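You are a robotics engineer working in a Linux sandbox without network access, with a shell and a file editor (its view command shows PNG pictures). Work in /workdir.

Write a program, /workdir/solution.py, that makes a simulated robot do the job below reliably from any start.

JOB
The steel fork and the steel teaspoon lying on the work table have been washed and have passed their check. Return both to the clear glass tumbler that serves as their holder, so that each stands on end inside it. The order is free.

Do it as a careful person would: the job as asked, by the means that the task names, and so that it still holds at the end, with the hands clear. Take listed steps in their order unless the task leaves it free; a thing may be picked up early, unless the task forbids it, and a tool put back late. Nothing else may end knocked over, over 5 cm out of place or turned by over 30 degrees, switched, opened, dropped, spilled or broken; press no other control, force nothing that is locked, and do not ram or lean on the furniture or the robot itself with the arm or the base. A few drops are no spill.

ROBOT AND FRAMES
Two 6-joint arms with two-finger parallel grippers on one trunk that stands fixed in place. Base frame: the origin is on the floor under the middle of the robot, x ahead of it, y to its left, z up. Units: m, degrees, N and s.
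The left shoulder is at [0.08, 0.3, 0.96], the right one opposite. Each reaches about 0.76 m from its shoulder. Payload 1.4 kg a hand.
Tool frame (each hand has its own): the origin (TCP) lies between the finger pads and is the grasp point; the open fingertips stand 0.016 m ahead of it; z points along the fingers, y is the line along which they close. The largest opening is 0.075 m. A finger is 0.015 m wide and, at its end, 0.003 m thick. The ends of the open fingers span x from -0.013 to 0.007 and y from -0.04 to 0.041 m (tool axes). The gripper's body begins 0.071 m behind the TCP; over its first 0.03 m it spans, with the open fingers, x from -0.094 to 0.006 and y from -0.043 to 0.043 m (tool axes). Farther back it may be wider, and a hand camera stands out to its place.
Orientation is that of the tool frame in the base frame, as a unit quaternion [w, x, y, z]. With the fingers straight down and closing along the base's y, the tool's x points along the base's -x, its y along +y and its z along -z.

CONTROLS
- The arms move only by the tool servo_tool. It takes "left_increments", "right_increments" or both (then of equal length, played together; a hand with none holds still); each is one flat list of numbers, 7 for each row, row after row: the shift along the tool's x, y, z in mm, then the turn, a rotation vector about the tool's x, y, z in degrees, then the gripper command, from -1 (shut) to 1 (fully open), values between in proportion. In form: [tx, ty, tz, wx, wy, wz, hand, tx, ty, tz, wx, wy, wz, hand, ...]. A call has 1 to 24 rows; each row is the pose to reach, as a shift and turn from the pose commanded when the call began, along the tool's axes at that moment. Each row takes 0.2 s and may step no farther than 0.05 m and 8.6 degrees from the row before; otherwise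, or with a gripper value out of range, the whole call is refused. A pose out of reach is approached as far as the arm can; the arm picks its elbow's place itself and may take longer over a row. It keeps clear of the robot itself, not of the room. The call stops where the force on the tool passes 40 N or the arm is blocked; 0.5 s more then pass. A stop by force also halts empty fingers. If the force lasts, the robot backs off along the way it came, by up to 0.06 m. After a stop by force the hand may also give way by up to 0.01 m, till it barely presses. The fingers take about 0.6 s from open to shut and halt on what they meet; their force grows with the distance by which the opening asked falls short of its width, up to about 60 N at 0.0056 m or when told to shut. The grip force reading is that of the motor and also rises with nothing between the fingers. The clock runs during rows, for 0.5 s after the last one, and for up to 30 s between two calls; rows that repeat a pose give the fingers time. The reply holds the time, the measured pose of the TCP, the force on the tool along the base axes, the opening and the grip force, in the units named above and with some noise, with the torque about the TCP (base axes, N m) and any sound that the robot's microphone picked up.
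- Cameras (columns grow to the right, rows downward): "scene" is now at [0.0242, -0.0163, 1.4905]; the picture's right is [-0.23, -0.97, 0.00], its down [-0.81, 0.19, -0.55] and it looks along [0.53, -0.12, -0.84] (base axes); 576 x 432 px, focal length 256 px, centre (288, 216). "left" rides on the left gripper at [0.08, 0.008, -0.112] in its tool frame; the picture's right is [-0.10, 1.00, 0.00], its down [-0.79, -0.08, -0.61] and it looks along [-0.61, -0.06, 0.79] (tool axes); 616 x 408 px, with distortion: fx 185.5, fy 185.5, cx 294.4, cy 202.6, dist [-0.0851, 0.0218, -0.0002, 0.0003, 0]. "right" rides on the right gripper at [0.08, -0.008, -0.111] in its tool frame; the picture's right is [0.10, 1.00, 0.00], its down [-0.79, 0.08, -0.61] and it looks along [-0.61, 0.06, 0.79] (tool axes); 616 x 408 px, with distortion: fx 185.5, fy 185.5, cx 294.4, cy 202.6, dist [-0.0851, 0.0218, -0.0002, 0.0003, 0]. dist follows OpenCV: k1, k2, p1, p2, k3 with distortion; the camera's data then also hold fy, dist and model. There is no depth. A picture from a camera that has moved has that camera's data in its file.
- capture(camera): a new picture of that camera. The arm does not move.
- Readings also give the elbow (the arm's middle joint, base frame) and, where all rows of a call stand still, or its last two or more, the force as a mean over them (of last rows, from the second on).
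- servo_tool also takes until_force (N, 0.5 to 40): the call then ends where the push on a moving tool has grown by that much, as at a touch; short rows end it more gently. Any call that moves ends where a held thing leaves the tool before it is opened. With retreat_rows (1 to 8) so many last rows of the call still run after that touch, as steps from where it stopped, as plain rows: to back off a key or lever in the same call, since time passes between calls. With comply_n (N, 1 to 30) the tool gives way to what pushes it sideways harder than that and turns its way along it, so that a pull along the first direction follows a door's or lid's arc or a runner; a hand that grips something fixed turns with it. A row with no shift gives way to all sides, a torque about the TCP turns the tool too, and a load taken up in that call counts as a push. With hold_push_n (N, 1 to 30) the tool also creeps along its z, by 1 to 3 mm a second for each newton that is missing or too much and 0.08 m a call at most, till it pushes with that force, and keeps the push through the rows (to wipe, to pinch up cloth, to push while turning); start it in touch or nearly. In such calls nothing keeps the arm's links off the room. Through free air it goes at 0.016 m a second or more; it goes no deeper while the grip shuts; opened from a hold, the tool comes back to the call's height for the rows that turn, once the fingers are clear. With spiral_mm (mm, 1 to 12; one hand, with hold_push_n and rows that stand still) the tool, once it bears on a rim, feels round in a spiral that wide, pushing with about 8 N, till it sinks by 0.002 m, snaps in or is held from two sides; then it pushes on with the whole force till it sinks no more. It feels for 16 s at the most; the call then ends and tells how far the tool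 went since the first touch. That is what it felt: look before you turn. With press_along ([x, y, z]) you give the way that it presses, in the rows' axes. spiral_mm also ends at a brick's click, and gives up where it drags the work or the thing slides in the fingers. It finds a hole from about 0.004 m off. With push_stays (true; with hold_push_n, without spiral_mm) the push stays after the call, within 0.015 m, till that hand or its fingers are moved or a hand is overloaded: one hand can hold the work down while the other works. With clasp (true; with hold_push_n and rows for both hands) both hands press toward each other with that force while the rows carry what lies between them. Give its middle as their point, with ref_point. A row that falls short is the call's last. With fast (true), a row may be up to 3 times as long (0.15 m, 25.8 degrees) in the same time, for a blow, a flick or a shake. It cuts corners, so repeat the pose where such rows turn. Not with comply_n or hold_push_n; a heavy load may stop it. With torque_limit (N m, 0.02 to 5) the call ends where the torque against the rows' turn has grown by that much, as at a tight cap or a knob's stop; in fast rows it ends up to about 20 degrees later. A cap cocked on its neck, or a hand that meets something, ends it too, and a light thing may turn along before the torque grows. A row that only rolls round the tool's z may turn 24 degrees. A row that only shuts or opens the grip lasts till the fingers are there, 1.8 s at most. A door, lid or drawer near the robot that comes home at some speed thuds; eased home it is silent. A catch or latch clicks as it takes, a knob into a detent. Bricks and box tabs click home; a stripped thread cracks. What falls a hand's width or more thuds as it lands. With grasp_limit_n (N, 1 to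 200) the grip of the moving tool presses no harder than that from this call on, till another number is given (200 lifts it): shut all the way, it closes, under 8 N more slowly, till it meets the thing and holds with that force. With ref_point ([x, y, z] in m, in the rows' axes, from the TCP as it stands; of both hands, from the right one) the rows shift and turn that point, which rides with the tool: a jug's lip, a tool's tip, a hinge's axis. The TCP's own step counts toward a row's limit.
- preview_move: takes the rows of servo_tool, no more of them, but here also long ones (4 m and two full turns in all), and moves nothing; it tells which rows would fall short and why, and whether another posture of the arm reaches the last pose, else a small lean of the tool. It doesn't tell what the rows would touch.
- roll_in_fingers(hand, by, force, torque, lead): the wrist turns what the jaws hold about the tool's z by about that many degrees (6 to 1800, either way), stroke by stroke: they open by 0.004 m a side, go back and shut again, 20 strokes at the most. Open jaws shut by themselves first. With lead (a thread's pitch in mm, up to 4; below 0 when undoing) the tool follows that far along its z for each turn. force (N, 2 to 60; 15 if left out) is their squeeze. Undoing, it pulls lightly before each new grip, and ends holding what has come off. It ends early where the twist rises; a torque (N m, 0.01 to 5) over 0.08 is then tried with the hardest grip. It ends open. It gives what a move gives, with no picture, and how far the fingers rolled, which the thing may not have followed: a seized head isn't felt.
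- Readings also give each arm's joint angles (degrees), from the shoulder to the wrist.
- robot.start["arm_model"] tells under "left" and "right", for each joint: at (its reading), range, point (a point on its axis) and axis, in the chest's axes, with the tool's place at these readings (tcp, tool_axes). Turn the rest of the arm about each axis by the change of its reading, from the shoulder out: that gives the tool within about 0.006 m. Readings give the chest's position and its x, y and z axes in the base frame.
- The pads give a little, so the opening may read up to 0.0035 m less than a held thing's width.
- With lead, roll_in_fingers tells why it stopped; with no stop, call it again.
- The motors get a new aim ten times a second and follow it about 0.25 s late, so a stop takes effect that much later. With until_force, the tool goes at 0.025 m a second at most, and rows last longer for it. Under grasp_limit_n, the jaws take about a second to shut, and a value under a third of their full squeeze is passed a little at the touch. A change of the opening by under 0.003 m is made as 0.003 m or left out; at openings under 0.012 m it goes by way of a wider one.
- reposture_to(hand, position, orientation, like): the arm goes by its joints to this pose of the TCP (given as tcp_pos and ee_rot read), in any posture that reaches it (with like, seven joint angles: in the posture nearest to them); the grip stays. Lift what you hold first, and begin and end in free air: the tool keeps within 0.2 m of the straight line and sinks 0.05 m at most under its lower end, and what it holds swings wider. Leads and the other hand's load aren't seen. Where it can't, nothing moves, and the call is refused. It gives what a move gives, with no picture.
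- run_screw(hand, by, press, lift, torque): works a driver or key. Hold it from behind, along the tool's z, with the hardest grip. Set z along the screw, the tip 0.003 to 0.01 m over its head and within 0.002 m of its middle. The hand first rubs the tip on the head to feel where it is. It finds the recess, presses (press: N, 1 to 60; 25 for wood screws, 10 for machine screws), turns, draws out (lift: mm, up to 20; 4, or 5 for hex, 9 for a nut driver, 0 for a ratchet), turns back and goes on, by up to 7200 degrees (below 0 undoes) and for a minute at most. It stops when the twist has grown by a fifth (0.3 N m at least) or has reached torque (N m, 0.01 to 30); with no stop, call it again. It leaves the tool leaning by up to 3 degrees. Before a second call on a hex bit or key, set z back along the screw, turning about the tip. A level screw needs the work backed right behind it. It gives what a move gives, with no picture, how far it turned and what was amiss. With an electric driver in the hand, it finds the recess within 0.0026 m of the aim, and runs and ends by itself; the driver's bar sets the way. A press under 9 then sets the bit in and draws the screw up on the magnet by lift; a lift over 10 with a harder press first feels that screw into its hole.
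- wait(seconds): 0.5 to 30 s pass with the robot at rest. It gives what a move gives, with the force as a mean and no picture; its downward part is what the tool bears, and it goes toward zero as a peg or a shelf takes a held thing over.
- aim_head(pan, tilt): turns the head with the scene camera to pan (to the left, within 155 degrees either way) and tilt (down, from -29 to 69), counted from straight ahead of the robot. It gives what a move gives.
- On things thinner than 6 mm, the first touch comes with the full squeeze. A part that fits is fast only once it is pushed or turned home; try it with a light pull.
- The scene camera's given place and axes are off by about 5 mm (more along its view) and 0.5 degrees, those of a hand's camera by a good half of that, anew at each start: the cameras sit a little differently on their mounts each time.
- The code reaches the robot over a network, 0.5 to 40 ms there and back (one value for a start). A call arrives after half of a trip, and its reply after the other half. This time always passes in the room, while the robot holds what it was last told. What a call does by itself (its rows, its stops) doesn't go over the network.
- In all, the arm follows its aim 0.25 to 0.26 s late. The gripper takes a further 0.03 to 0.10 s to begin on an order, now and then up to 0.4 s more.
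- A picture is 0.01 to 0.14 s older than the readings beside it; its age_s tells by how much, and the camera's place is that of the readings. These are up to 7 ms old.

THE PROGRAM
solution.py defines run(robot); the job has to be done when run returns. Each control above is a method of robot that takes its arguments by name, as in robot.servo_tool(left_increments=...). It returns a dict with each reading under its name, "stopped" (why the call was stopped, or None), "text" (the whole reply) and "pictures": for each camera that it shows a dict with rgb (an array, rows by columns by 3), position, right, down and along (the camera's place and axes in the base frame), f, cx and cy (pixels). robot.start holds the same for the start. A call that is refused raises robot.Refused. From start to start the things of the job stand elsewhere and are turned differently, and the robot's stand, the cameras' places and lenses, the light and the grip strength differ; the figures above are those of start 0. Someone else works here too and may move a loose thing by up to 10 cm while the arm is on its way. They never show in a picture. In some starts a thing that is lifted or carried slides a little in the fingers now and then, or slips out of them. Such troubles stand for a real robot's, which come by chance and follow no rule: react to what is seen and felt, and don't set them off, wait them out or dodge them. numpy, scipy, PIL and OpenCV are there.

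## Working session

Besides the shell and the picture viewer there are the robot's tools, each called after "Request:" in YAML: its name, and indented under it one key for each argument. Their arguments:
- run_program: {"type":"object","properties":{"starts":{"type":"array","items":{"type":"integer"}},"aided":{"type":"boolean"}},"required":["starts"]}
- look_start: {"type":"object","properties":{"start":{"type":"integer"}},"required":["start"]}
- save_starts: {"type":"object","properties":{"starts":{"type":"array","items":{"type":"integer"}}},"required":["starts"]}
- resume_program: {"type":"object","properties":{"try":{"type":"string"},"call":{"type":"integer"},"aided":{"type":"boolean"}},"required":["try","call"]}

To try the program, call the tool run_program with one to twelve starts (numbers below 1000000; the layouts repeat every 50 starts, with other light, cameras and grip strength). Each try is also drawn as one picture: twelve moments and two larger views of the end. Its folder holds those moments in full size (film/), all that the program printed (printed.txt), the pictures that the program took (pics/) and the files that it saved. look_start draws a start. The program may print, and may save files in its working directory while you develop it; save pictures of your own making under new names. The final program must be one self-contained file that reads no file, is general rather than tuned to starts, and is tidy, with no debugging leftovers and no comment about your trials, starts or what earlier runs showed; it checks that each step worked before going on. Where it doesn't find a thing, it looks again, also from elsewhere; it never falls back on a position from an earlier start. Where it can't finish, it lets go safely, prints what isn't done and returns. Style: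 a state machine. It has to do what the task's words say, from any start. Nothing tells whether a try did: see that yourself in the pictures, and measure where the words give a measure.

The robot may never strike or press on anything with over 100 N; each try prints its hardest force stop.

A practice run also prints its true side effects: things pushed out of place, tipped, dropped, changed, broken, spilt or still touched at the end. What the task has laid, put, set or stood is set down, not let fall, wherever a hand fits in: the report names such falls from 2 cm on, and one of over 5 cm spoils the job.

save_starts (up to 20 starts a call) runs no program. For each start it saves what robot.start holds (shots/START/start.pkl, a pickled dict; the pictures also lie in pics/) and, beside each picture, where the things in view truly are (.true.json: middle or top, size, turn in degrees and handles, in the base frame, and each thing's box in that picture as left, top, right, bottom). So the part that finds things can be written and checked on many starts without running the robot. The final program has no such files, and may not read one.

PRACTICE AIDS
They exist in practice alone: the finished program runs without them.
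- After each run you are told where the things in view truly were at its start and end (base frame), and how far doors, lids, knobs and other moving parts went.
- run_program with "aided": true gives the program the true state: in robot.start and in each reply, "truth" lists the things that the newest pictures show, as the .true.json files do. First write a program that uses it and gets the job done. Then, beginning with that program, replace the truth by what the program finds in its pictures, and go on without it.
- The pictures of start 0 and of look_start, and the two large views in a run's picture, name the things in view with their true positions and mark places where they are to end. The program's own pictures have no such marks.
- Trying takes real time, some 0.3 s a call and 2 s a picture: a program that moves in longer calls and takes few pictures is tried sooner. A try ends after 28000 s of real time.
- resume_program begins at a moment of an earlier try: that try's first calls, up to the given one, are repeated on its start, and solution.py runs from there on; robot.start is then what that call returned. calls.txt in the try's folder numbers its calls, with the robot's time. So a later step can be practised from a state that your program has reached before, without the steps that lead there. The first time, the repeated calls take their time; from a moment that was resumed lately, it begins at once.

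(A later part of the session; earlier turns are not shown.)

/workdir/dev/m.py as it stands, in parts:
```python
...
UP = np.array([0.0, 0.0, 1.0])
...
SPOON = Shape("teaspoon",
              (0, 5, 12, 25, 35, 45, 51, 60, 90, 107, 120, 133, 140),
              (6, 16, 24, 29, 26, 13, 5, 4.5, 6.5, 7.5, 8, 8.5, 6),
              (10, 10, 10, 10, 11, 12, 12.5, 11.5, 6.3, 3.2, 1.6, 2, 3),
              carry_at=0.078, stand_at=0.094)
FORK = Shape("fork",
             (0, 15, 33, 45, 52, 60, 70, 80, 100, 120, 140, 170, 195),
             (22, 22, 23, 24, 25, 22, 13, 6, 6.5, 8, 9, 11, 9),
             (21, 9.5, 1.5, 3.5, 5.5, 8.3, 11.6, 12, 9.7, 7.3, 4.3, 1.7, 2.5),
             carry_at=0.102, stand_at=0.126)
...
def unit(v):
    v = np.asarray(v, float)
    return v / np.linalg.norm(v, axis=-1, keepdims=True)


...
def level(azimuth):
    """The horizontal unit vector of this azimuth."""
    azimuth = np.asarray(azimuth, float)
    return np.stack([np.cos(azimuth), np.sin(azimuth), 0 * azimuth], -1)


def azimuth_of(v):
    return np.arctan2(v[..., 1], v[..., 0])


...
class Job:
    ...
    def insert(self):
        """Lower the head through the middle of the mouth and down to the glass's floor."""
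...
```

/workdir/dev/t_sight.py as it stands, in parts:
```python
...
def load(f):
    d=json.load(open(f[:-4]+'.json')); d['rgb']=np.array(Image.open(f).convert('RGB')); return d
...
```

```bash
cd /workdir && cat > dev/t65.py <<'EOF'
import re,sys,glob,os,pickle,numpy as np
sys.path.insert(0,'dev'); from m import *
np.set_printoptions(precision=0,suppress=True,linewidth=200)
rows=[]
for d in sorted(glob.glob('runs/0[2-9]*')):
    if not os.path.exists(d+'/log.pkl') or d[5:8] in('028','029','030','032','033','034','035','036','037','038','061','062','063','059'): continue
    if d[5:8]<sys.argv[1]: continue
    L=pickle.load(open(d+'/log.pkl','rb')); T={}; ev=[]; cur=None
    for k,kw,r in L:
        for t in r.get('truth',[]):
            if 'centre' in t: T[t['name']]=t
            elif t['name']=='tumbler': T['floor']=t
        if k=='mark' and kw.get('tag')=='insert':
            cur=dict(shape=kw['shape'],hand=kw['hand'],before=dict(T),in_glass=kw['in_glass'],run=d[5:]); ev.append(cur)
        if k=='mark' and kw.get('tag')=='release': cur['rel']=kw['truth']; cur['rd']=kw['rd']
        if k=='mark' and kw.get('tag')=='plan' : pass
        if k=='capture' and kw['camera']=='scene' and cur and 'rel' in cur and 'after' not in cur: cur['after']=dict(T)
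    rows+=ev
pickle.dump(rows,open('dev/insert_events.pkl','wb'))
print(len(rows)); print(rows[0]['before']['teaspoon'])
EOF
python dev/t65.py 024
cat > dev/t66.py <<'EOF'
import sys,pickle,numpy as np
sys.path.insert(0,'dev'); from m import *
np.set_printoptions(precision=0,suppress=True,linewidth=200)
rows=pickle.load(open('dev/insert_events.pkl','rb'))
def geo(T,name,hand):
    sh=FORK if name=='fork' else SPOON
    t=T[name]; c=np.array(t['centre']); g=np.array(T['floor']['top']); d=unit(c-t['handles'][0])
    a=level(azimuth_of(g-[0.06,0.3 if hand=='left' else -0.3,0])); l=np.cross(UP,a)
    tip=c+d*sh.length/2-g
    return np.array([tip@a,tip@l,tip[2]])*1000,np.degrees(np.arcsin(-d[2])),np.degrees(np.arctan2(-d@l,-d@a)),t['tilt']
print('SPOON')
S=[]
for e in rows:
    if e['shape']=='teaspoon' and 'after' in e and not e['in_glass']:
        r=geo(e['rel'],'teaspoon',e['hand']); a=geo(e['after'],'teaspoon',e['hand']); S.append((e['run'],e['rd'][e['hand']+'_width']*1000,r,a))
for s in sorted(S,key=lambda s:s[2][0][0]): print(s[0],f"w{s[1]:.0f}",'rel',s[2][0],f"{s[2][1]:.0f} az{s[2][2]:.0f} t{s[2][3]}",'-> ',s[3][0],f"{s[3][1]:.0f} az{s[3][2]:.0f} t{s[3][3]}")
EOF
python dev/t66.py
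```

```text
204
{'name': 'teaspoon', 'centre': [0.623, -0.174, 1.09], 'size': [0.14, 0.029, 0.014], 'yaw': -170.0, 'tilt': 75, 'foot_top_z': [1.02, 1.16], 'handles': [[0.629, -0.173, 1.109]]}
SPOON
040_start237 w6 rel [-30.  -2.   5.] 69 az3 t70 ->  [-29.  -1.  -2.] 54 az1 t54
025_start128 w7 rel [-29.  -2.   8.] 77 az20 t79 ->  [-29.  -2.   0.] 53 az9 t56
039_start225 w7 rel [-27.  -4.   1.] 76 az-1 t76 ->  [-32.  -5.   2.] 50 az1 t56
043_start278 w7 rel [-26.  -8.   4.] 77 az20 t79 ->  [-28.  -8.  -1.] 54 az14 t54
065_start578 w6 rel [-26.   1.  13.] 78 az8 t78 ->  [-29.  -1.   0.] 53 az9 t55
040_start244 w2 rel [-26.  -8.   8.] 70 az17 t97 ->  [-28. -10.   0.] 53 az16 t54
039_start228 w6 rel [-26.  -1.   5.] 79 az27 t83 ->  [-28.  -1.  -0.] 54 az14 t59
027_start208 w7 rel [-25.   5.   0.] 83 az-49 t87 ->  [-26.   5.  -2.] 55 az-12 t54
040_start241 w6 rel [-25.   2.  -0.] 71 az3 t71 ->  [-30.   4.  -1.] 53 az-3 t54
043_start286 w6 rel [-24.  -2.  -0.] 81 az-21 t83 ->  [-30.  -2.   2.] 52 az-1 t66
039_start230 w2 rel [-24. -12.   3.] 65 az24 t101 ->  [-27. -10.   1.] 53 az17 t95
043_start236 w6 rel [-24. -10.  -0.] 81 az-3 t83 ->  [-29. -11.   1.] 52 az10 t54
039_start231 w6 rel [-24.  -3.   5.] 73 az12 t75 ->  [-29.  -2.  -0.] 53 az7 t57
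040_start236 w6 rel [-23.   2.   1.] 75 az-10 t75 ->  [-29.  -5.  -1.] 53 az3 t54
040_start242 w7 rel [-22.   2.  -0.] 82 az22 t82 ->  [-30.   3.   1.] 51 az1 t55
065_start592 w6 rel [-21.   5.   4.] 77 az3 t79 ->  [-29.  -4.   0.] 53 az15 t55
064_start501 w6 rel [-21.  -5.   4.] 74 az-0 t76 ->  [-29.  -7.  -1.] 53 az3 t54
065_start580 w6 rel [-20.   5.   2.] 77 az5 t77 ->  [-31.   4.   1.] 51 az3 t55
065_start559 w6 rel [-20.   3.   1.] 74 az-9 t76 ->  [-28.  -2.  -2.] 54 az0 t53
065_start598 w6 rel [-18.   2.   1.] 79 az11 t79 ->  [-27.   1.  -2.] 55 az3 t54
064_start518 w7 rel [-18.  -6.  -0.] 74 az5 t76 ->  [-28.  -7.  -1.] 54 az3 t54
039_start224 w7 rel [-18. -10.   0.] 79 az11 t82 ->  [-27. -11.  -1.] 54 az8 t56
031_start217 w7 rel [-18.   5.   3.] 78 az-21 t83 ->  [-27.   3.  -2.] 55 az-11 t55
064_start536 w2 rel [-17.   1.   0.] 79 az-78 t101 ->  [-28.  11.   0.] 53 az-17 t62
065_start565 w6 rel [-17.   4.   3.] 72 az-8 t73 ->  [-26.   6.  -3.] 55 az-12 t54
025_start109 w7 rel [-15.   4.   2.] 77 az-4 t77 ->  [-29.   4.  -1.] 53 az-6 t54
040_start230 w6 rel [-15.  -2.  -1.] 72 az10 t73 ->  [-29.   2.  -0.] 54 az-1 t58
040_start238 w6 rel [-15.  -5.   9.] 68 az4 t69 ->  [-29.  -8.  -1.] 53 az6 t54
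039_start235 w7 rel [-14.  -0.   0.] 79 az8 t81 ->  [-29.  -4.  -1.] 53 az9 t54
064_start533 w7 rel [-14.   1.   0.] 76 az5 t77 ->  [-29.   0.  -1.] 54 az-1 t54
049_start418 w6 rel [-14.  -7.   0.] 76 az10 t78 ->  [-30.  -4.   1.] 52 az3 t56
025_start83 w7 rel [-12.  -7.  -0.] 77 az5 t79 ->  [-25.  -7.  -3.] 56 az12 t54
043_start248 w7 rel [-11.   3.  -1.] 84 az40 t85 ->  [-28.   5.  -1.] 54 az-3 t55
065_start533 w7 rel [-10.  -0.  -0.] 77 az5 t78 ->  [-29.   0.  -1.] 54 az-1 t54
039_start233 w7 rel [-10.  -8.  -0.] 77 az5 t78 ->  [-26. -11.  -2.] 55 az16 t54
027_start204 w6 rel [-10.  -3.   5.] 69 az12 t74 ->  [-27.  -3.  -2.] 55 az10 t54
024_start88 w6 rel [-10.  -2.   6.] 71 az9 t69 ->  [-26.  -2.  -3.] 56 az4 t54
031_start222 w2 rel [-10. -10.   2.] 63 az22 t102 ->  [-22. -17.  -2.] 55 az29 t54
058_start436 w2 rel [-9.  1. -0.] 82 az-66 t101 ->  [-6.  4.  1.] 66 az-104 t113
064_start500 w7 rel [-7. -6.  2.] 72 az18 t74 ->  [-28.  -3.  -1.] 54 az7 t54
031_start223 w7 rel [-7. -6.  1.] 74 az-2 t75 ->  [-29.  -4.  -1.] 53 az1 t54
031_start218 w6 rel [-7. -6.  2.] 73 az5 t76 ->  [-26.  -5.  -2.] 55 az10 t54
025_start138 w6 rel [-6.  4.  5.] 68 az4 t70 ->  [-30.  -2.  -1.] 53 az6 t54
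064_start502 w6 rel [-5. -5.  4.] 72 az4 t76 ->  [-27.  -6.  -2.] 55 az11 t55
065_start586 w2 rel [ -4. -22.  -0.] 81 az69 t99 ->  [ -0. -33.   2.] 48 az95 t132
043_start240 w6 rel [-4.  1.  7.] 72 az11 t78 ->  [-29.  -1.  -1.] 53 az7 t54
025_start77 w6 rel [-4.  5. 12.] 68 az-2 t69 ->  [-29.   3.   0.] 53 az-3 t55
024_start53 w2 rel [ -4. -20.   7.] 67 az25 t101 ->  [-23. -23.   3.] 48 az36 t130
040_start239 w6 rel [-3.  2.  0.] 73 az-4 t74 ->  [-28.  -2.  -2.] 55 az2 t55
064_start540 w6 rel [-3.  2.  9.] 75 az-0 t77 ->  [-30.   1.  -0.] 52 az-3 t55
040_start245 w6 rel [-3. -3.  3.] 73 az22 t78 ->  [-29.  -9.  -1.] 53 az18 t54
043_start390 w2 rel [-3. 13.  7.] 72 az-20 t97 ->  [-2. 17.  2.] 64 az-24 t97
039_start226 w6 rel [-2.  8.  6.] 74 az-3 t75 ->  [-28.   6.  -2.] 54 az-9 t54
025_start127 w6 rel [-2.  0.  7.] 71 az-9 t74 ->  [-30.   1.  -1.] 53 az-9 t54
031_start215 w6 rel [-2.  8.  6.] 71 az-8 t74 ->  [-24.  15.  -0.] 54 az-22 t55
031_start220 w6 rel [-2.  8.  3.] 73 az8 t75 ->  [-31.   8.   2.] 51 az-14 t54
064_start504 w7 rel [-2.  1.  4.] 70 az15 t74 ->  [-28.  -2.  -2.] 55 az2 t54
031_start216 w7 rel [-1.  5.  4.] 71 az-1 t74 ->  [-27.   4.  -2.] 55 az-0 t54
065_start595 w7 rel [-1. -2.  4.] 68 az10 t69 ->  [-30.  -2.  -1.] 53 az1 t53
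025_start112 w7 rel [-0. -1.  0.] 73 az-8 t76 ->  [-27.   3.  -2.] 55 az-4 t54
064_start546 w6 rel [-0. -2.  0.] 73 az9 t77 ->  [-28.  -6.  -2.] 54 az9 t54
043_start340 w2 rel [ 0. 14.  2.] 75 az-26 t97 ->  [ 2. 19.  1.] 67 az-29 t97
039_start232 w6 rel [ 0. -3.  8.] 71 az12 t70 ->  [-28.  -4.  -2.] 55 az6 t54
043_start247 w2 rel [  0. -16.   2.] 69 az12 t97 ->  [-22. -18.  -0.] 53 az31 t55
024_start50 w6 rel [1. 1. 4.] 75 az-1 t75 ->  [-31.  -2.  -0.] 52 az1 t54
040_start232 w6 rel [ 1. -1.  5.] 74 az10 t76 ->  [-29.  -0.  -1.] 54 az1 t54
043_start290 w7 rel [ 1. -3.  0.] 75 az11 t78 ->  [-26.  -6.  -3.] 55 az11 t54
065_start555 w6 rel [1. 4. 3.] 75 az29 t78 ->  [-30.  -6.  -1.] 53 az10 t54
031_start213 w6 rel [ 1. -3.  4.] 75 az-2 t74 ->  [-28.   2.  -2.] 54 az-8 t54
024_start64 w6 rel [1. 4. 0.] 73 az5 t74 ->  [-28.  -1.  -2.] 55 az-2 t54
024_start77 w6 rel [1. 6. 9.] 74 az-7 t75 ->  [-27.   4.  -2.] 55 az-3 t54
031_start214 w7 rel [ 1. -3. -0.] 74 az13 t75 ->  [-27.  -6.  -2.] 55 az12 t54
025_start145 w6 rel [2. 2. 4.] 75 az13 t74 ->  [-28.  -4.  -2.] 54 az8 t54
024_start60 w6 rel [2. 5. 3.] 74 az-21 t75 ->  [-26.  13.  -1.] 53 az-25 t54
064_start506 w6 rel [2. 1. 7.] 73 az4 t76 ->  [-27.  -5.  -2.] 55 az8 t54
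031_start212 w6 rel [ 2. -4.  2.] 73 az1 t75 ->  [-27.   3.  -2.] 55 az-4 t54
024_start56 w6 rel [ 2. -6.  3.] 73 az27 t77 ->  [-28. -10.  -1.] 53 az17 t54
039_start229 w7 rel [ 3. -3.  2.] 73 az5 t73 ->  [-30.  -3.  -1.] 53 az8 t53
039_start234 w6 rel [ 3. -1.  5.] 74 az-8 t76 ->  [-31.   3.   0.] 52 az-5 t54
039_start227 w6 rel [4. 5. 6.] 71 az0 t71 ->  [-27.  10.  -0.] 54 az-13 t54
040_start243 w6 rel [4. 6. 3.] 74 az0 t74 ->  [-29.   8.  -1.] 53 az-12 t54
027_start209 w6 rel [ 4. -3.  1.] 90 az0 t89 ->  [-29.  -5.  -1.] 53 az4 t54
065_start579 w6 rel [5. 1. 5.] 74 az-5 t75 ->  [-30.  -3.  -1.] 53 az8 t53
058_start440 w7 rel [5. 3. 6.] 78 az11 t79 ->  [-26.  -5.  -3.] 55 az11 t55
043_start246 w6 rel [ 5. -3. -0.] 77 az-6 t78 ->  [-27.   3.  -2.] 55 az-9 t54
025_start121 w7 rel [ 6. -2.  4.] 74 az-3 t75 ->  [-30.   5.  -0.] 52 az-11 t54
064_start505 w7 rel [ 6.  7. -0.] 74 az12 t75 ->  [-30.  -3.  -1.] 53 az10 t54
025_start133 w6 rel [ 7. -0.  1.] 81 az-3 t80 ->  [-29.  -3.  -1.] 53 az3 t54
031_start221 w6 rel [ 7. -4.  9.] 78 az-11 t77 ->  [-31.  -4.  -0.] 52 az4 t54
065_start558 w2 rel [ 8. 12.  7.] 71 az-139 t104 ->  [23. 17. -1.] 55 az-157 t55
025_start140 w7 rel [9. 5. 5.] 78 az-3 t77 ->  [-31.  -1.   1.] 52 az-9 t55
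064_start503 w7 rel [9. 1. 5.] 76 az12 t77 ->  [-28.   1.  -2.] 55 az0 t54
027_start203 w2 rel [10. 18.  0.] 72 az-24 t97 ->  [ 3. 32.  1.] 49 az-105 t132
024_start73 w1 rel [ 10. -11.   4.] 75 az13 t97 ->  [  9. -14.   1.] 73 az21 t96
025_start115 w2 rel [12. 20.  3.] 70 az-44 t101 ->  [ 9. 31.  1.] 49 az-107 t132
031_start219 w7 rel [13.  6. -0.] 77 az11 t77 ->  [-27.  10.  -1.] 54 az-14 t54
```

```bash
cd /workdir && sh dev/build.sh && wc -l src/*.py && cat src/50_job.py
```

```text
  180 src/10_head.py
  286 src/20_vision.py
  199 src/30_arm.py
  304 src/40_plan.py
  398 src/50_job.py
 1367 total
# ---------------------------------------------------------------- the job

WORK_CENTRE = np.array([0.57, 0.0, TABLE_Z])    # middle of the area that the hands can reach
WORK_SPOTS = table_spots(WORK_CENTRE, 0.3, 0.48, 0.003)
GLASS_SPOTS = table_spots(WORK_CENTRE + [0.08, 0, 0], 0.3, 0.45, 0.003)

# The least scores at which a fit is believed.
RIM_SEEN, RIM_SIGHTED, RIM_SURE = 0.45, 0.35, 0.55
LYING_SEEN, LYING_SURE = 0.42, 0.52
CLOSE_SEEN, CLOSE_SURE = 0.4, 0.55
STANDING_SEEN, STANDING_SURE = 0.13, 0.35

SCOUT_VIEWS = ((0.34, 33 * DEG), (0.42, 45 * DEG))      # distance and elevation
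SIGHT_VIEWS = DEG * np.array([(32, 4, 26), (36, 14, 26), (32, 8, -26)])     # see plan_vantage
TRAVEL_PACE = 0.03
GRIP_FORCE = 30
EMPTY_GAP = 0.0005
RELEASE_OPENING = 0.024
BLOCKED_LAG = 0.024         # more than the joints' friction accounts for
DEEP_ENOUGH = 0.034         # from this height a head that rests on the other piece slides home
TIGHT_INSERTION = 8         # cost above which another grasp is worth the trouble
MAX_ATTEMPTS = 24           # at each piece
MAX_SETBACKS = 60


class Job:
    """The state machine: each state does one step, checks it, and returns the next state."""

    def __init__(self, robot):
        self.robot = robot
        self.hands = [Hand(robot, "left"), Hand(robot, "right")]
        self.tabletop = None
        self.glass = None           # middle of its rim
        self.glass_in_scene = None  # the same as the head camera has it
        self.places = {}            # of the pieces seen on the table
        self.in_glass = {}          # pose, relative to the rim, of each piece let go in the glass
        self.standing = set()       # pieces seen standing in the glass
        self.scouted = set()        # pieces that the hands' cameras have already looked for
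        self.misses = []            # shapes and places at which a close look found nothing
        self.attempts = dict.fromkeys(PIECES, 0)
        self.fruitless = []         # grasps begun since a piece was last laid or stood
        self.reserve = dict.fromkeys(self.hands, 0.008)     # see stand_grasps
        self.tightness = TIGHT_INSERTION
        self.shape = self.grasp = self.lay_place = self.hold = self.insertion = None
        self.picked_from = None     # the tool's pose when it took hold
        self.way_out = []           # poses that lead the working hand back into free air

    def run(self):
        state, setbacks = self.rise, 0
        while state:
            try:
                state = state()
            except (Setback, self.robot.Refused) as trouble:
                print(f"Setback in step '{state.__name__}': {trouble}")
                setbacks += 1
                if setbacks < MAX_SETBACKS:
                    state = self.recover
                else:
                    state = self.give_up if setbacks == MAX_SETBACKS else self.report

    # ---- helpers

    @property
    def hand(self):
        return self.grasp.hand

    def look(self, camera):
        return View(self.robot.capture(camera=camera)["pictures"][camera])

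    def hand_view(self, hand):
        view = self.look(hand.name)
        view.hide_gripper(hand)
        return view

    def spines_in_glass(self):
        return [pose.place(shape.spine(24)) for shape, pose in self.in_glass.items()]

    def obstacles(self):
        lines = [place.place(shape.spine(15)) for shape, place in self.places.items()
                 if shape is not self.shape]
        if self.glass is not None:
            lines += [self.glass + spine for spine in self.spines_in_glass()]
        return Obstacles(self.glass, [row for line in lines for row in spheres_around(line, 0.013)])

    def travel(self, hand, joints, pace=TRAVEL_PACE):
        load = self.hold.spheres() if self.hold and self.hold.hand is hand else None
        hand.follow(find_path(hand, joints, self.obstacles(), load), pace)

    def travel_to(self, hand, pose, pace=TRAVEL_PACE):
        self.travel(hand, hand.joints_for(pose)[0], pace)

    def park(self, hand):
        if np.linalg.norm(hand.pose.p - hand.forward(hand.parked).p) > 0.03:
            self.travel(hand, hand.parked)

    def back_out(self):
        while self.way_out:
            self.hand.glide(self.way_out.pop(), pace=0.01)

    def look_closely(self, place, height_felt=False):
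        """Where the working hand's camera sees the piece that is expected at this place."""
        tabletop = Tabletop(self.hand_view(self.hand), place.p, 0.06)
        fits = [tabletop.find_near(self.shape, place, height_felt)]
        if fits[0][1] < CLOSE_SURE:
            fits += [tabletop.find_near(shape, place, height_felt)
                     for shape in self.shape.turned_over()]
        seen, score = max(fits, key=lambda fit: fit[1])
        if score < CLOSE_SEEN:
            self.misses.append((self.shape, place))
            raise Setback(f"the {self.shape.name} is not where it was seen")
        if score > CLOSE_SURE:
            self.misses = []
        return lying(*seen.p[:2], azimuth_of(seen.R[:, 0]))

    def put_down(self, tool):
        """Set the held piece on the table with the tool at this pose, and let go."""
        hover = self.hand.raised(tool, HOVER)
        self.travel_to(self.hand, hover)
        self.way_out = [hover]
        self.hand.touch_down(tool)
        self.hold = None
        self.hand.set_opening(RELEASE_OPENING)
        self.back_out()

    def glass_has_moved(self):
        """Look whether the rim now shows clearly somewhere else, and if so note that."""
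        view = self.look("scene")
        _, here = find_rim(view, table_spots(self.glass_in_scene, 0.003, 0.003, 0.003))
        rim, score = find_rim(view, table_spots(self.glass_in_scene, 0.15, 0.15, 0.003))
        moved = score > max(RIM_SEEN, here + 0.2)
        if moved:
            self.glass = self.glass_in_scene = rim
        return moved

    def recognise(self, shapes, find, tabletop, least):
        """The poses of those shapes that `find` sees; the better fit has first claim."""
        found, shapes = {}, list(shapes)
        while shapes:
            fits = [(*find(shape), shape) for shape in shapes]
            pose, score, shape = max(fits, key=lambda fit: fit[1] - least(fit[2]))
            if score < least(shape):
                break
            found[shape] = pose
            tabletop.explain(shape, pose)
            shapes.remove(shape)
        return found

    def study(self, tabletop, glass):
        """Note which pieces a picture shows standing in the glass, and which lie on the table."""
        def find_standing(shape):
            return tabletop.find_standing(shape, glass, self.in_glass.get(shape))

        def note_standing(shapes, least):
            found = self.recognise(shapes, find_standing, tabletop, lambda shape: least)
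            for shape, pose in found.items():
                self.in_glass[shape] = pose.moved(-glass)
                self.standing.add(shape)

        note_standing(self.in_glass, STANDING_SEEN)
        tabletop.leave_out(glass)
        for shape, place in self.misses:
            if sum(flat_distance(place.p, other.p) < 0.015 for _, other in self.misses) > 2:
                tabletop.explain(shape, place)
        lying_pieces = self.recognise(
            PIECES, lambda shape: tabletop.find_lying(shape, WORK_SPOTS), tabletop,
            lambda shape: LYING_SURE if shape in self.in_glass else LYING_SEEN)
        for shape, place in lying_pieces.items():
            self.places.setdefault(shape, place)
            self.in_glass.pop(shape, None)
            self.standing.discard(shape)
        note_standing(set(self.unseen()) - set(self.in_glass), STANDING_SURE)

    def unseen(self):
        return [shape for shape in PIECES if shape not in {*self.places, *self.standing}]

    # ---- states

    def rise(self):
        """Lift hands that hang below the table top."""
        for hand in self.hands:
            lack = TABLE_Z + 0.09 - hand.pose.p[2]
            if lack > 0.02:
                hand.glide(hand.commanded.moved([-0.01, 0, lack]), pace=0.02)
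        return self.survey

    def survey(self):
        """Take the hands aside and find the glass and the pieces with the head camera."""
        for hand in self.hands:
            self.park(hand)
        self.glass, self.shape, self.places = None, None, {}
        for pan, tilt in ((0, 48), (0, 58), (20, 45), (-20, 45)):
            self.robot.aim_head(pan=pan, tilt=tilt)
            view = self.look("scene")
            rim, score = find_rim(view, GLASS_SPOTS)
            if score > RIM_SEEN:
                self.glass = self.glass_in_scene = rim
                self.tabletop = Tabletop(view, WORK_CENTRE, 0.15)
                self.study(self.tabletop, rim)
                break
        if self.glass is None or not self.scouted.issuperset(self.unseen()):
            return self.scout
        return self.plan

    def scout(self):
        """Look with the hands' cameras, from the sides, for what the head camera did not show."""
        self.scouted.update(self.unseen())
        for (distance, elevation), hand in itertools.product(SCOUT_VIEWS, self.hands):
            target = WORK_CENTRE + [0.08, 0, 0.09] if self.glass is None else self.glass
            hand.opening = FULL_OPENING
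            self.travel_to(hand, plan_vantage(hand, target, distance, elevation, 14 * DEG, 0.0))
            view = self.hand_view(hand)
            guess = find_rim(view, GLASS_SPOTS)[0] if self.glass is None else self.glass
            give, rim, score = sight_rim(view, hand.pose, guess)
            if score > RIM_SIGHTED:
                view.pose = hand.pose @ give @ hand.pose.inverse() @ view.pose
                tabletop = Tabletop(view, rim, 0.2)
                if self.glass is None:
                    self.glass = self.glass_in_scene = rim
                    self.tabletop = tabletop
                self.study(tabletop, rim)
            self.park(hand)
            if self.glass is not None and not self.unseen():
                break
        return self.plan

    def plan(self):
        """Choose the next piece, the grasp, and whether the piece has to be laid better first."""
        waiting = [shape for shape in PIECES
                   if shape in self.places and self.attempts[shape] < MAX_ATTEMPTS]
        if not waiting:
            look_again = self.misses and self.unseen()
            self.misses = []
            return self.survey if look_again else self.finish
        self.shape = shape = waiting[0]
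        self.attempts[shape] += 1
        self.scouted.discard(shape)
        obstacles = self.obstacles()
        places = lying(*grid(np.arange(0.34, 0.66, 0.03), spread(0.39, 0.03),
                             np.arange(0, 360, 15) * DEG))
        points = places.place(shape.spine(7))
        free = ((self.tabletop.room(points).min(-1) > 0.045)
                & (obstacles.off_things(points, 0) > 0.04))
        finals = [entry for hand in self.hands for entry in stand_grasps(
            hand, shape, self.glass, self.spines_in_glass(), self.reserve[hand])]
        if not finals:
            raise Setback("the glass is out of reach")
        choice = plan_grasp(finals, self.hands, shape, self.places[shape], places[free], obstacles,
                            self.fruitless)
        if choice is None:
            self.attempts[shape] += MAX_ATTEMPTS // 4
            raise Setback(f"no hand can get at the {shape.name}")
        self.grasp, self.lay_place = choice
        self.fruitless.append(self.grasp)
        return self.approach

    def approach(self):
        """Hover over the piece and find it again with the hand's camera."""
        for hand in self.hands:
            if hand is not self.hand:
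                self.park(hand)
        expected = self.places[self.shape]
        self.hand.opening = GRASP_OPENING
        self.travel_to(self.hand, self.hand.raised(expected @ self.grasp.tool, HOVER))
        self.places[self.shape] = place = self.look_closely(expected)
        as_planned = (flat_distance(place.p, expected.p) < 0.035
                      and place.R[:, 0] @ expected.R[:, 0] > math.cos(12 * DEG)
                      and self.grasp.cost(place[None], self.obstacles(), 0.0)[0] < np.inf)
        return self.pinch if as_planned else self.plan

    def pinch(self):
        """Set the fingertips on the table astride the handle, close them and lift."""
        hand, grasp, place = self.hand, self.grasp, self.places[self.shape]
        slack = 0.005 if self.lay_place is None else 0.009
        for tries_left in (2, 1, 0):
            goal = place @ grasp.tool
            self.way_out = [hand.raised(goal, HOVER)]
            hand.settle(self.way_out[0])
            hand.touch_down(goal.moved(grasp.open_dip * UP))
            if not grasp.sees_edge_on:
                felt_height = hand.pose.p[2] - goal.p[2] - grasp.open_dip
                place = self.look_closely(hand.seeming(place, felt_height), height_felt=True)
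            along, across, _ = (hand.pose.p - (place @ grasp.tool).p) @ place.R
            if max(abs(along), abs(across)) < slack * (1 if tries_left else 1.6):
                break
            if not tries_left or grasp.cost(place[None], self.obstacles(), 0.0)[0] == np.inf:
                self.places[self.shape] = place
                self.back_out()
                return self.plan
            self.back_out()

        sink = 0.002 + 2 * grasp.open_dip       # enough to overcome the joints' friction
        hand.set_opening(0.0, rows=5, sink=sink, grasp_limit_n=GRIP_FORCE)
        self.picked_from = goal
        self.hold = Hold(hand, self.shape, grasp.station - along,
                         grasp.tool.moved([along, 0, 0]).inverse(), IDENTITY)
        self.back_out()
        if hand.gap < EMPTY_GAP:
            raise Setback(f"the {self.shape.name} is not in the fingers")
        return self.sight if self.lay_place is None else self.lay

    def lay(self):
        """Lay the piece where it can be taken for standing up."""
        self.put_down(self.lay_place @ self.hold.piece.inverse())
        self.fruitless = []
        return self.survey

    def sight(self):
        """Find the rim with the holding hand's camera, which shares the fingers' errors."""
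        hand, fits = self.hand, []
        for elevation, above, outward in SIGHT_VIEWS:
            self.travel_to(hand, plan_vantage(hand, self.glass, 0.225, elevation, above,
                                              outward * hand.side))
            fits.append(sight_rim(self.hand_view(hand), hand.pose, self.glass))
            if fits[-1][2] > RIM_SURE:
                break
            if self.glass_has_moved():
                return self.sight
        give, rim, score = max(fits, key=lambda fit: fit[2])
        if score < RIM_SIGHTED:
            raise Setback("the hand's camera does not show the rim")
        self.hold.give, self.glass = give, rim
        farther = flat_distance(rim, hand.base) - flat_distance(self.glass_in_scene, hand.base)
        self.reserve[hand] = max(self.reserve[hand], farther)
        self.insertion = plan_insertion(self.hold, rim, self.spines_in_glass())
        if self.insertion is None or self.insertion.cost > self.tightness:
            self.reserve[hand] += 0.006
            self.tightness += TIGHT_INSERTION
            raise Setback(f"the {self.shape.name} cannot be stood in the glass from this grasp")
        return self.insert

    def insert(self):
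        """Lower the head through the middle of the mouth and down to the glass's floor."""
        hand, insertion = self.hand, self.insertion
        self.travel_to(hand, insertion.above, TRAVEL_PACE / 2)
        hand.settle(insertion.above)
        if self.glass_has_moved():
            return self.sight
        for pose in insertion.steps():
            self.way_out.append(hand.commanded)
            hand.steer(pose, pace=0.008)
            if hand.lag > BLOCKED_LAG:
                break
        if hand.lag > BLOCKED_LAG / 2:
            hand.glide(hand.commanded.toward(hand.pose, 1 - BLOCKED_LAG / 3 / hand.lag))
        tip = hand.pose.place(self.hold.points(self.shape.spine(1)))[0]
        if tip[2] - GLASS_FLOOR_Z > DEEP_ENOUGH:
            raise Setback(f"the {self.shape.name} met something on its way down")
        if hand.gap < EMPTY_GAP:
            raise Setback(f"the {self.shape.name} is no longer in the fingers")
        return self.release

    def release(self):
        """Let go, and draw the fingers off the handle."""
        hand, hold = self.hand, self.hold
        self.in_glass[self.shape] = (hand.pose @ hold.frame).moved(-self.glass)
        self.hold, self.fruitless = None, []
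        self.way_out = [hand.raised(hand.commanded, up=0.06, back=0.12),
                        hand.raised(hand.commanded, up=0.015, back=0.016)]
        hand.set_opening(RELEASE_OPENING)
        self.back_out()
        return self.survey

    def recover(self):
        """Bring the hand back into free air, and what it still holds back onto the table."""
        if self.grasp is None:
            return self.rise
        if self.hand.gap < EMPTY_GAP:
            self.hold = None
        if self.hold is None and self.hand.opening < RELEASE_OPENING:
            self.hand.set_opening(RELEASE_OPENING)
        if self.hold and not self.way_out:      # the piece may hang lower than the rim
            self.way_out = [self.hand.raised(self.hand.commanded, up=0.05, back=0.015)]
        self.back_out()
        if self.hold:
            self.put_down(self.picked_from)
        return self.survey

    def give_up(self):
        self.recover()
        return self.finish

    def finish(self):
        for hand in self.hands:
            self.park(hand)
        return self.report

    def report(self):
        for shape in PIECES:
            if shape in self.standing:
                print(f"The {shape.name} stands in the glass.")
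            elif shape in self.in_glass:
                print(f"Not confirmed: the {shape.name} was put in the glass but is not seen.")
            else:
                print(f"Not done: the {shape.name} is not in the glass.")


def run(robot):
    Job(robot).run()
```

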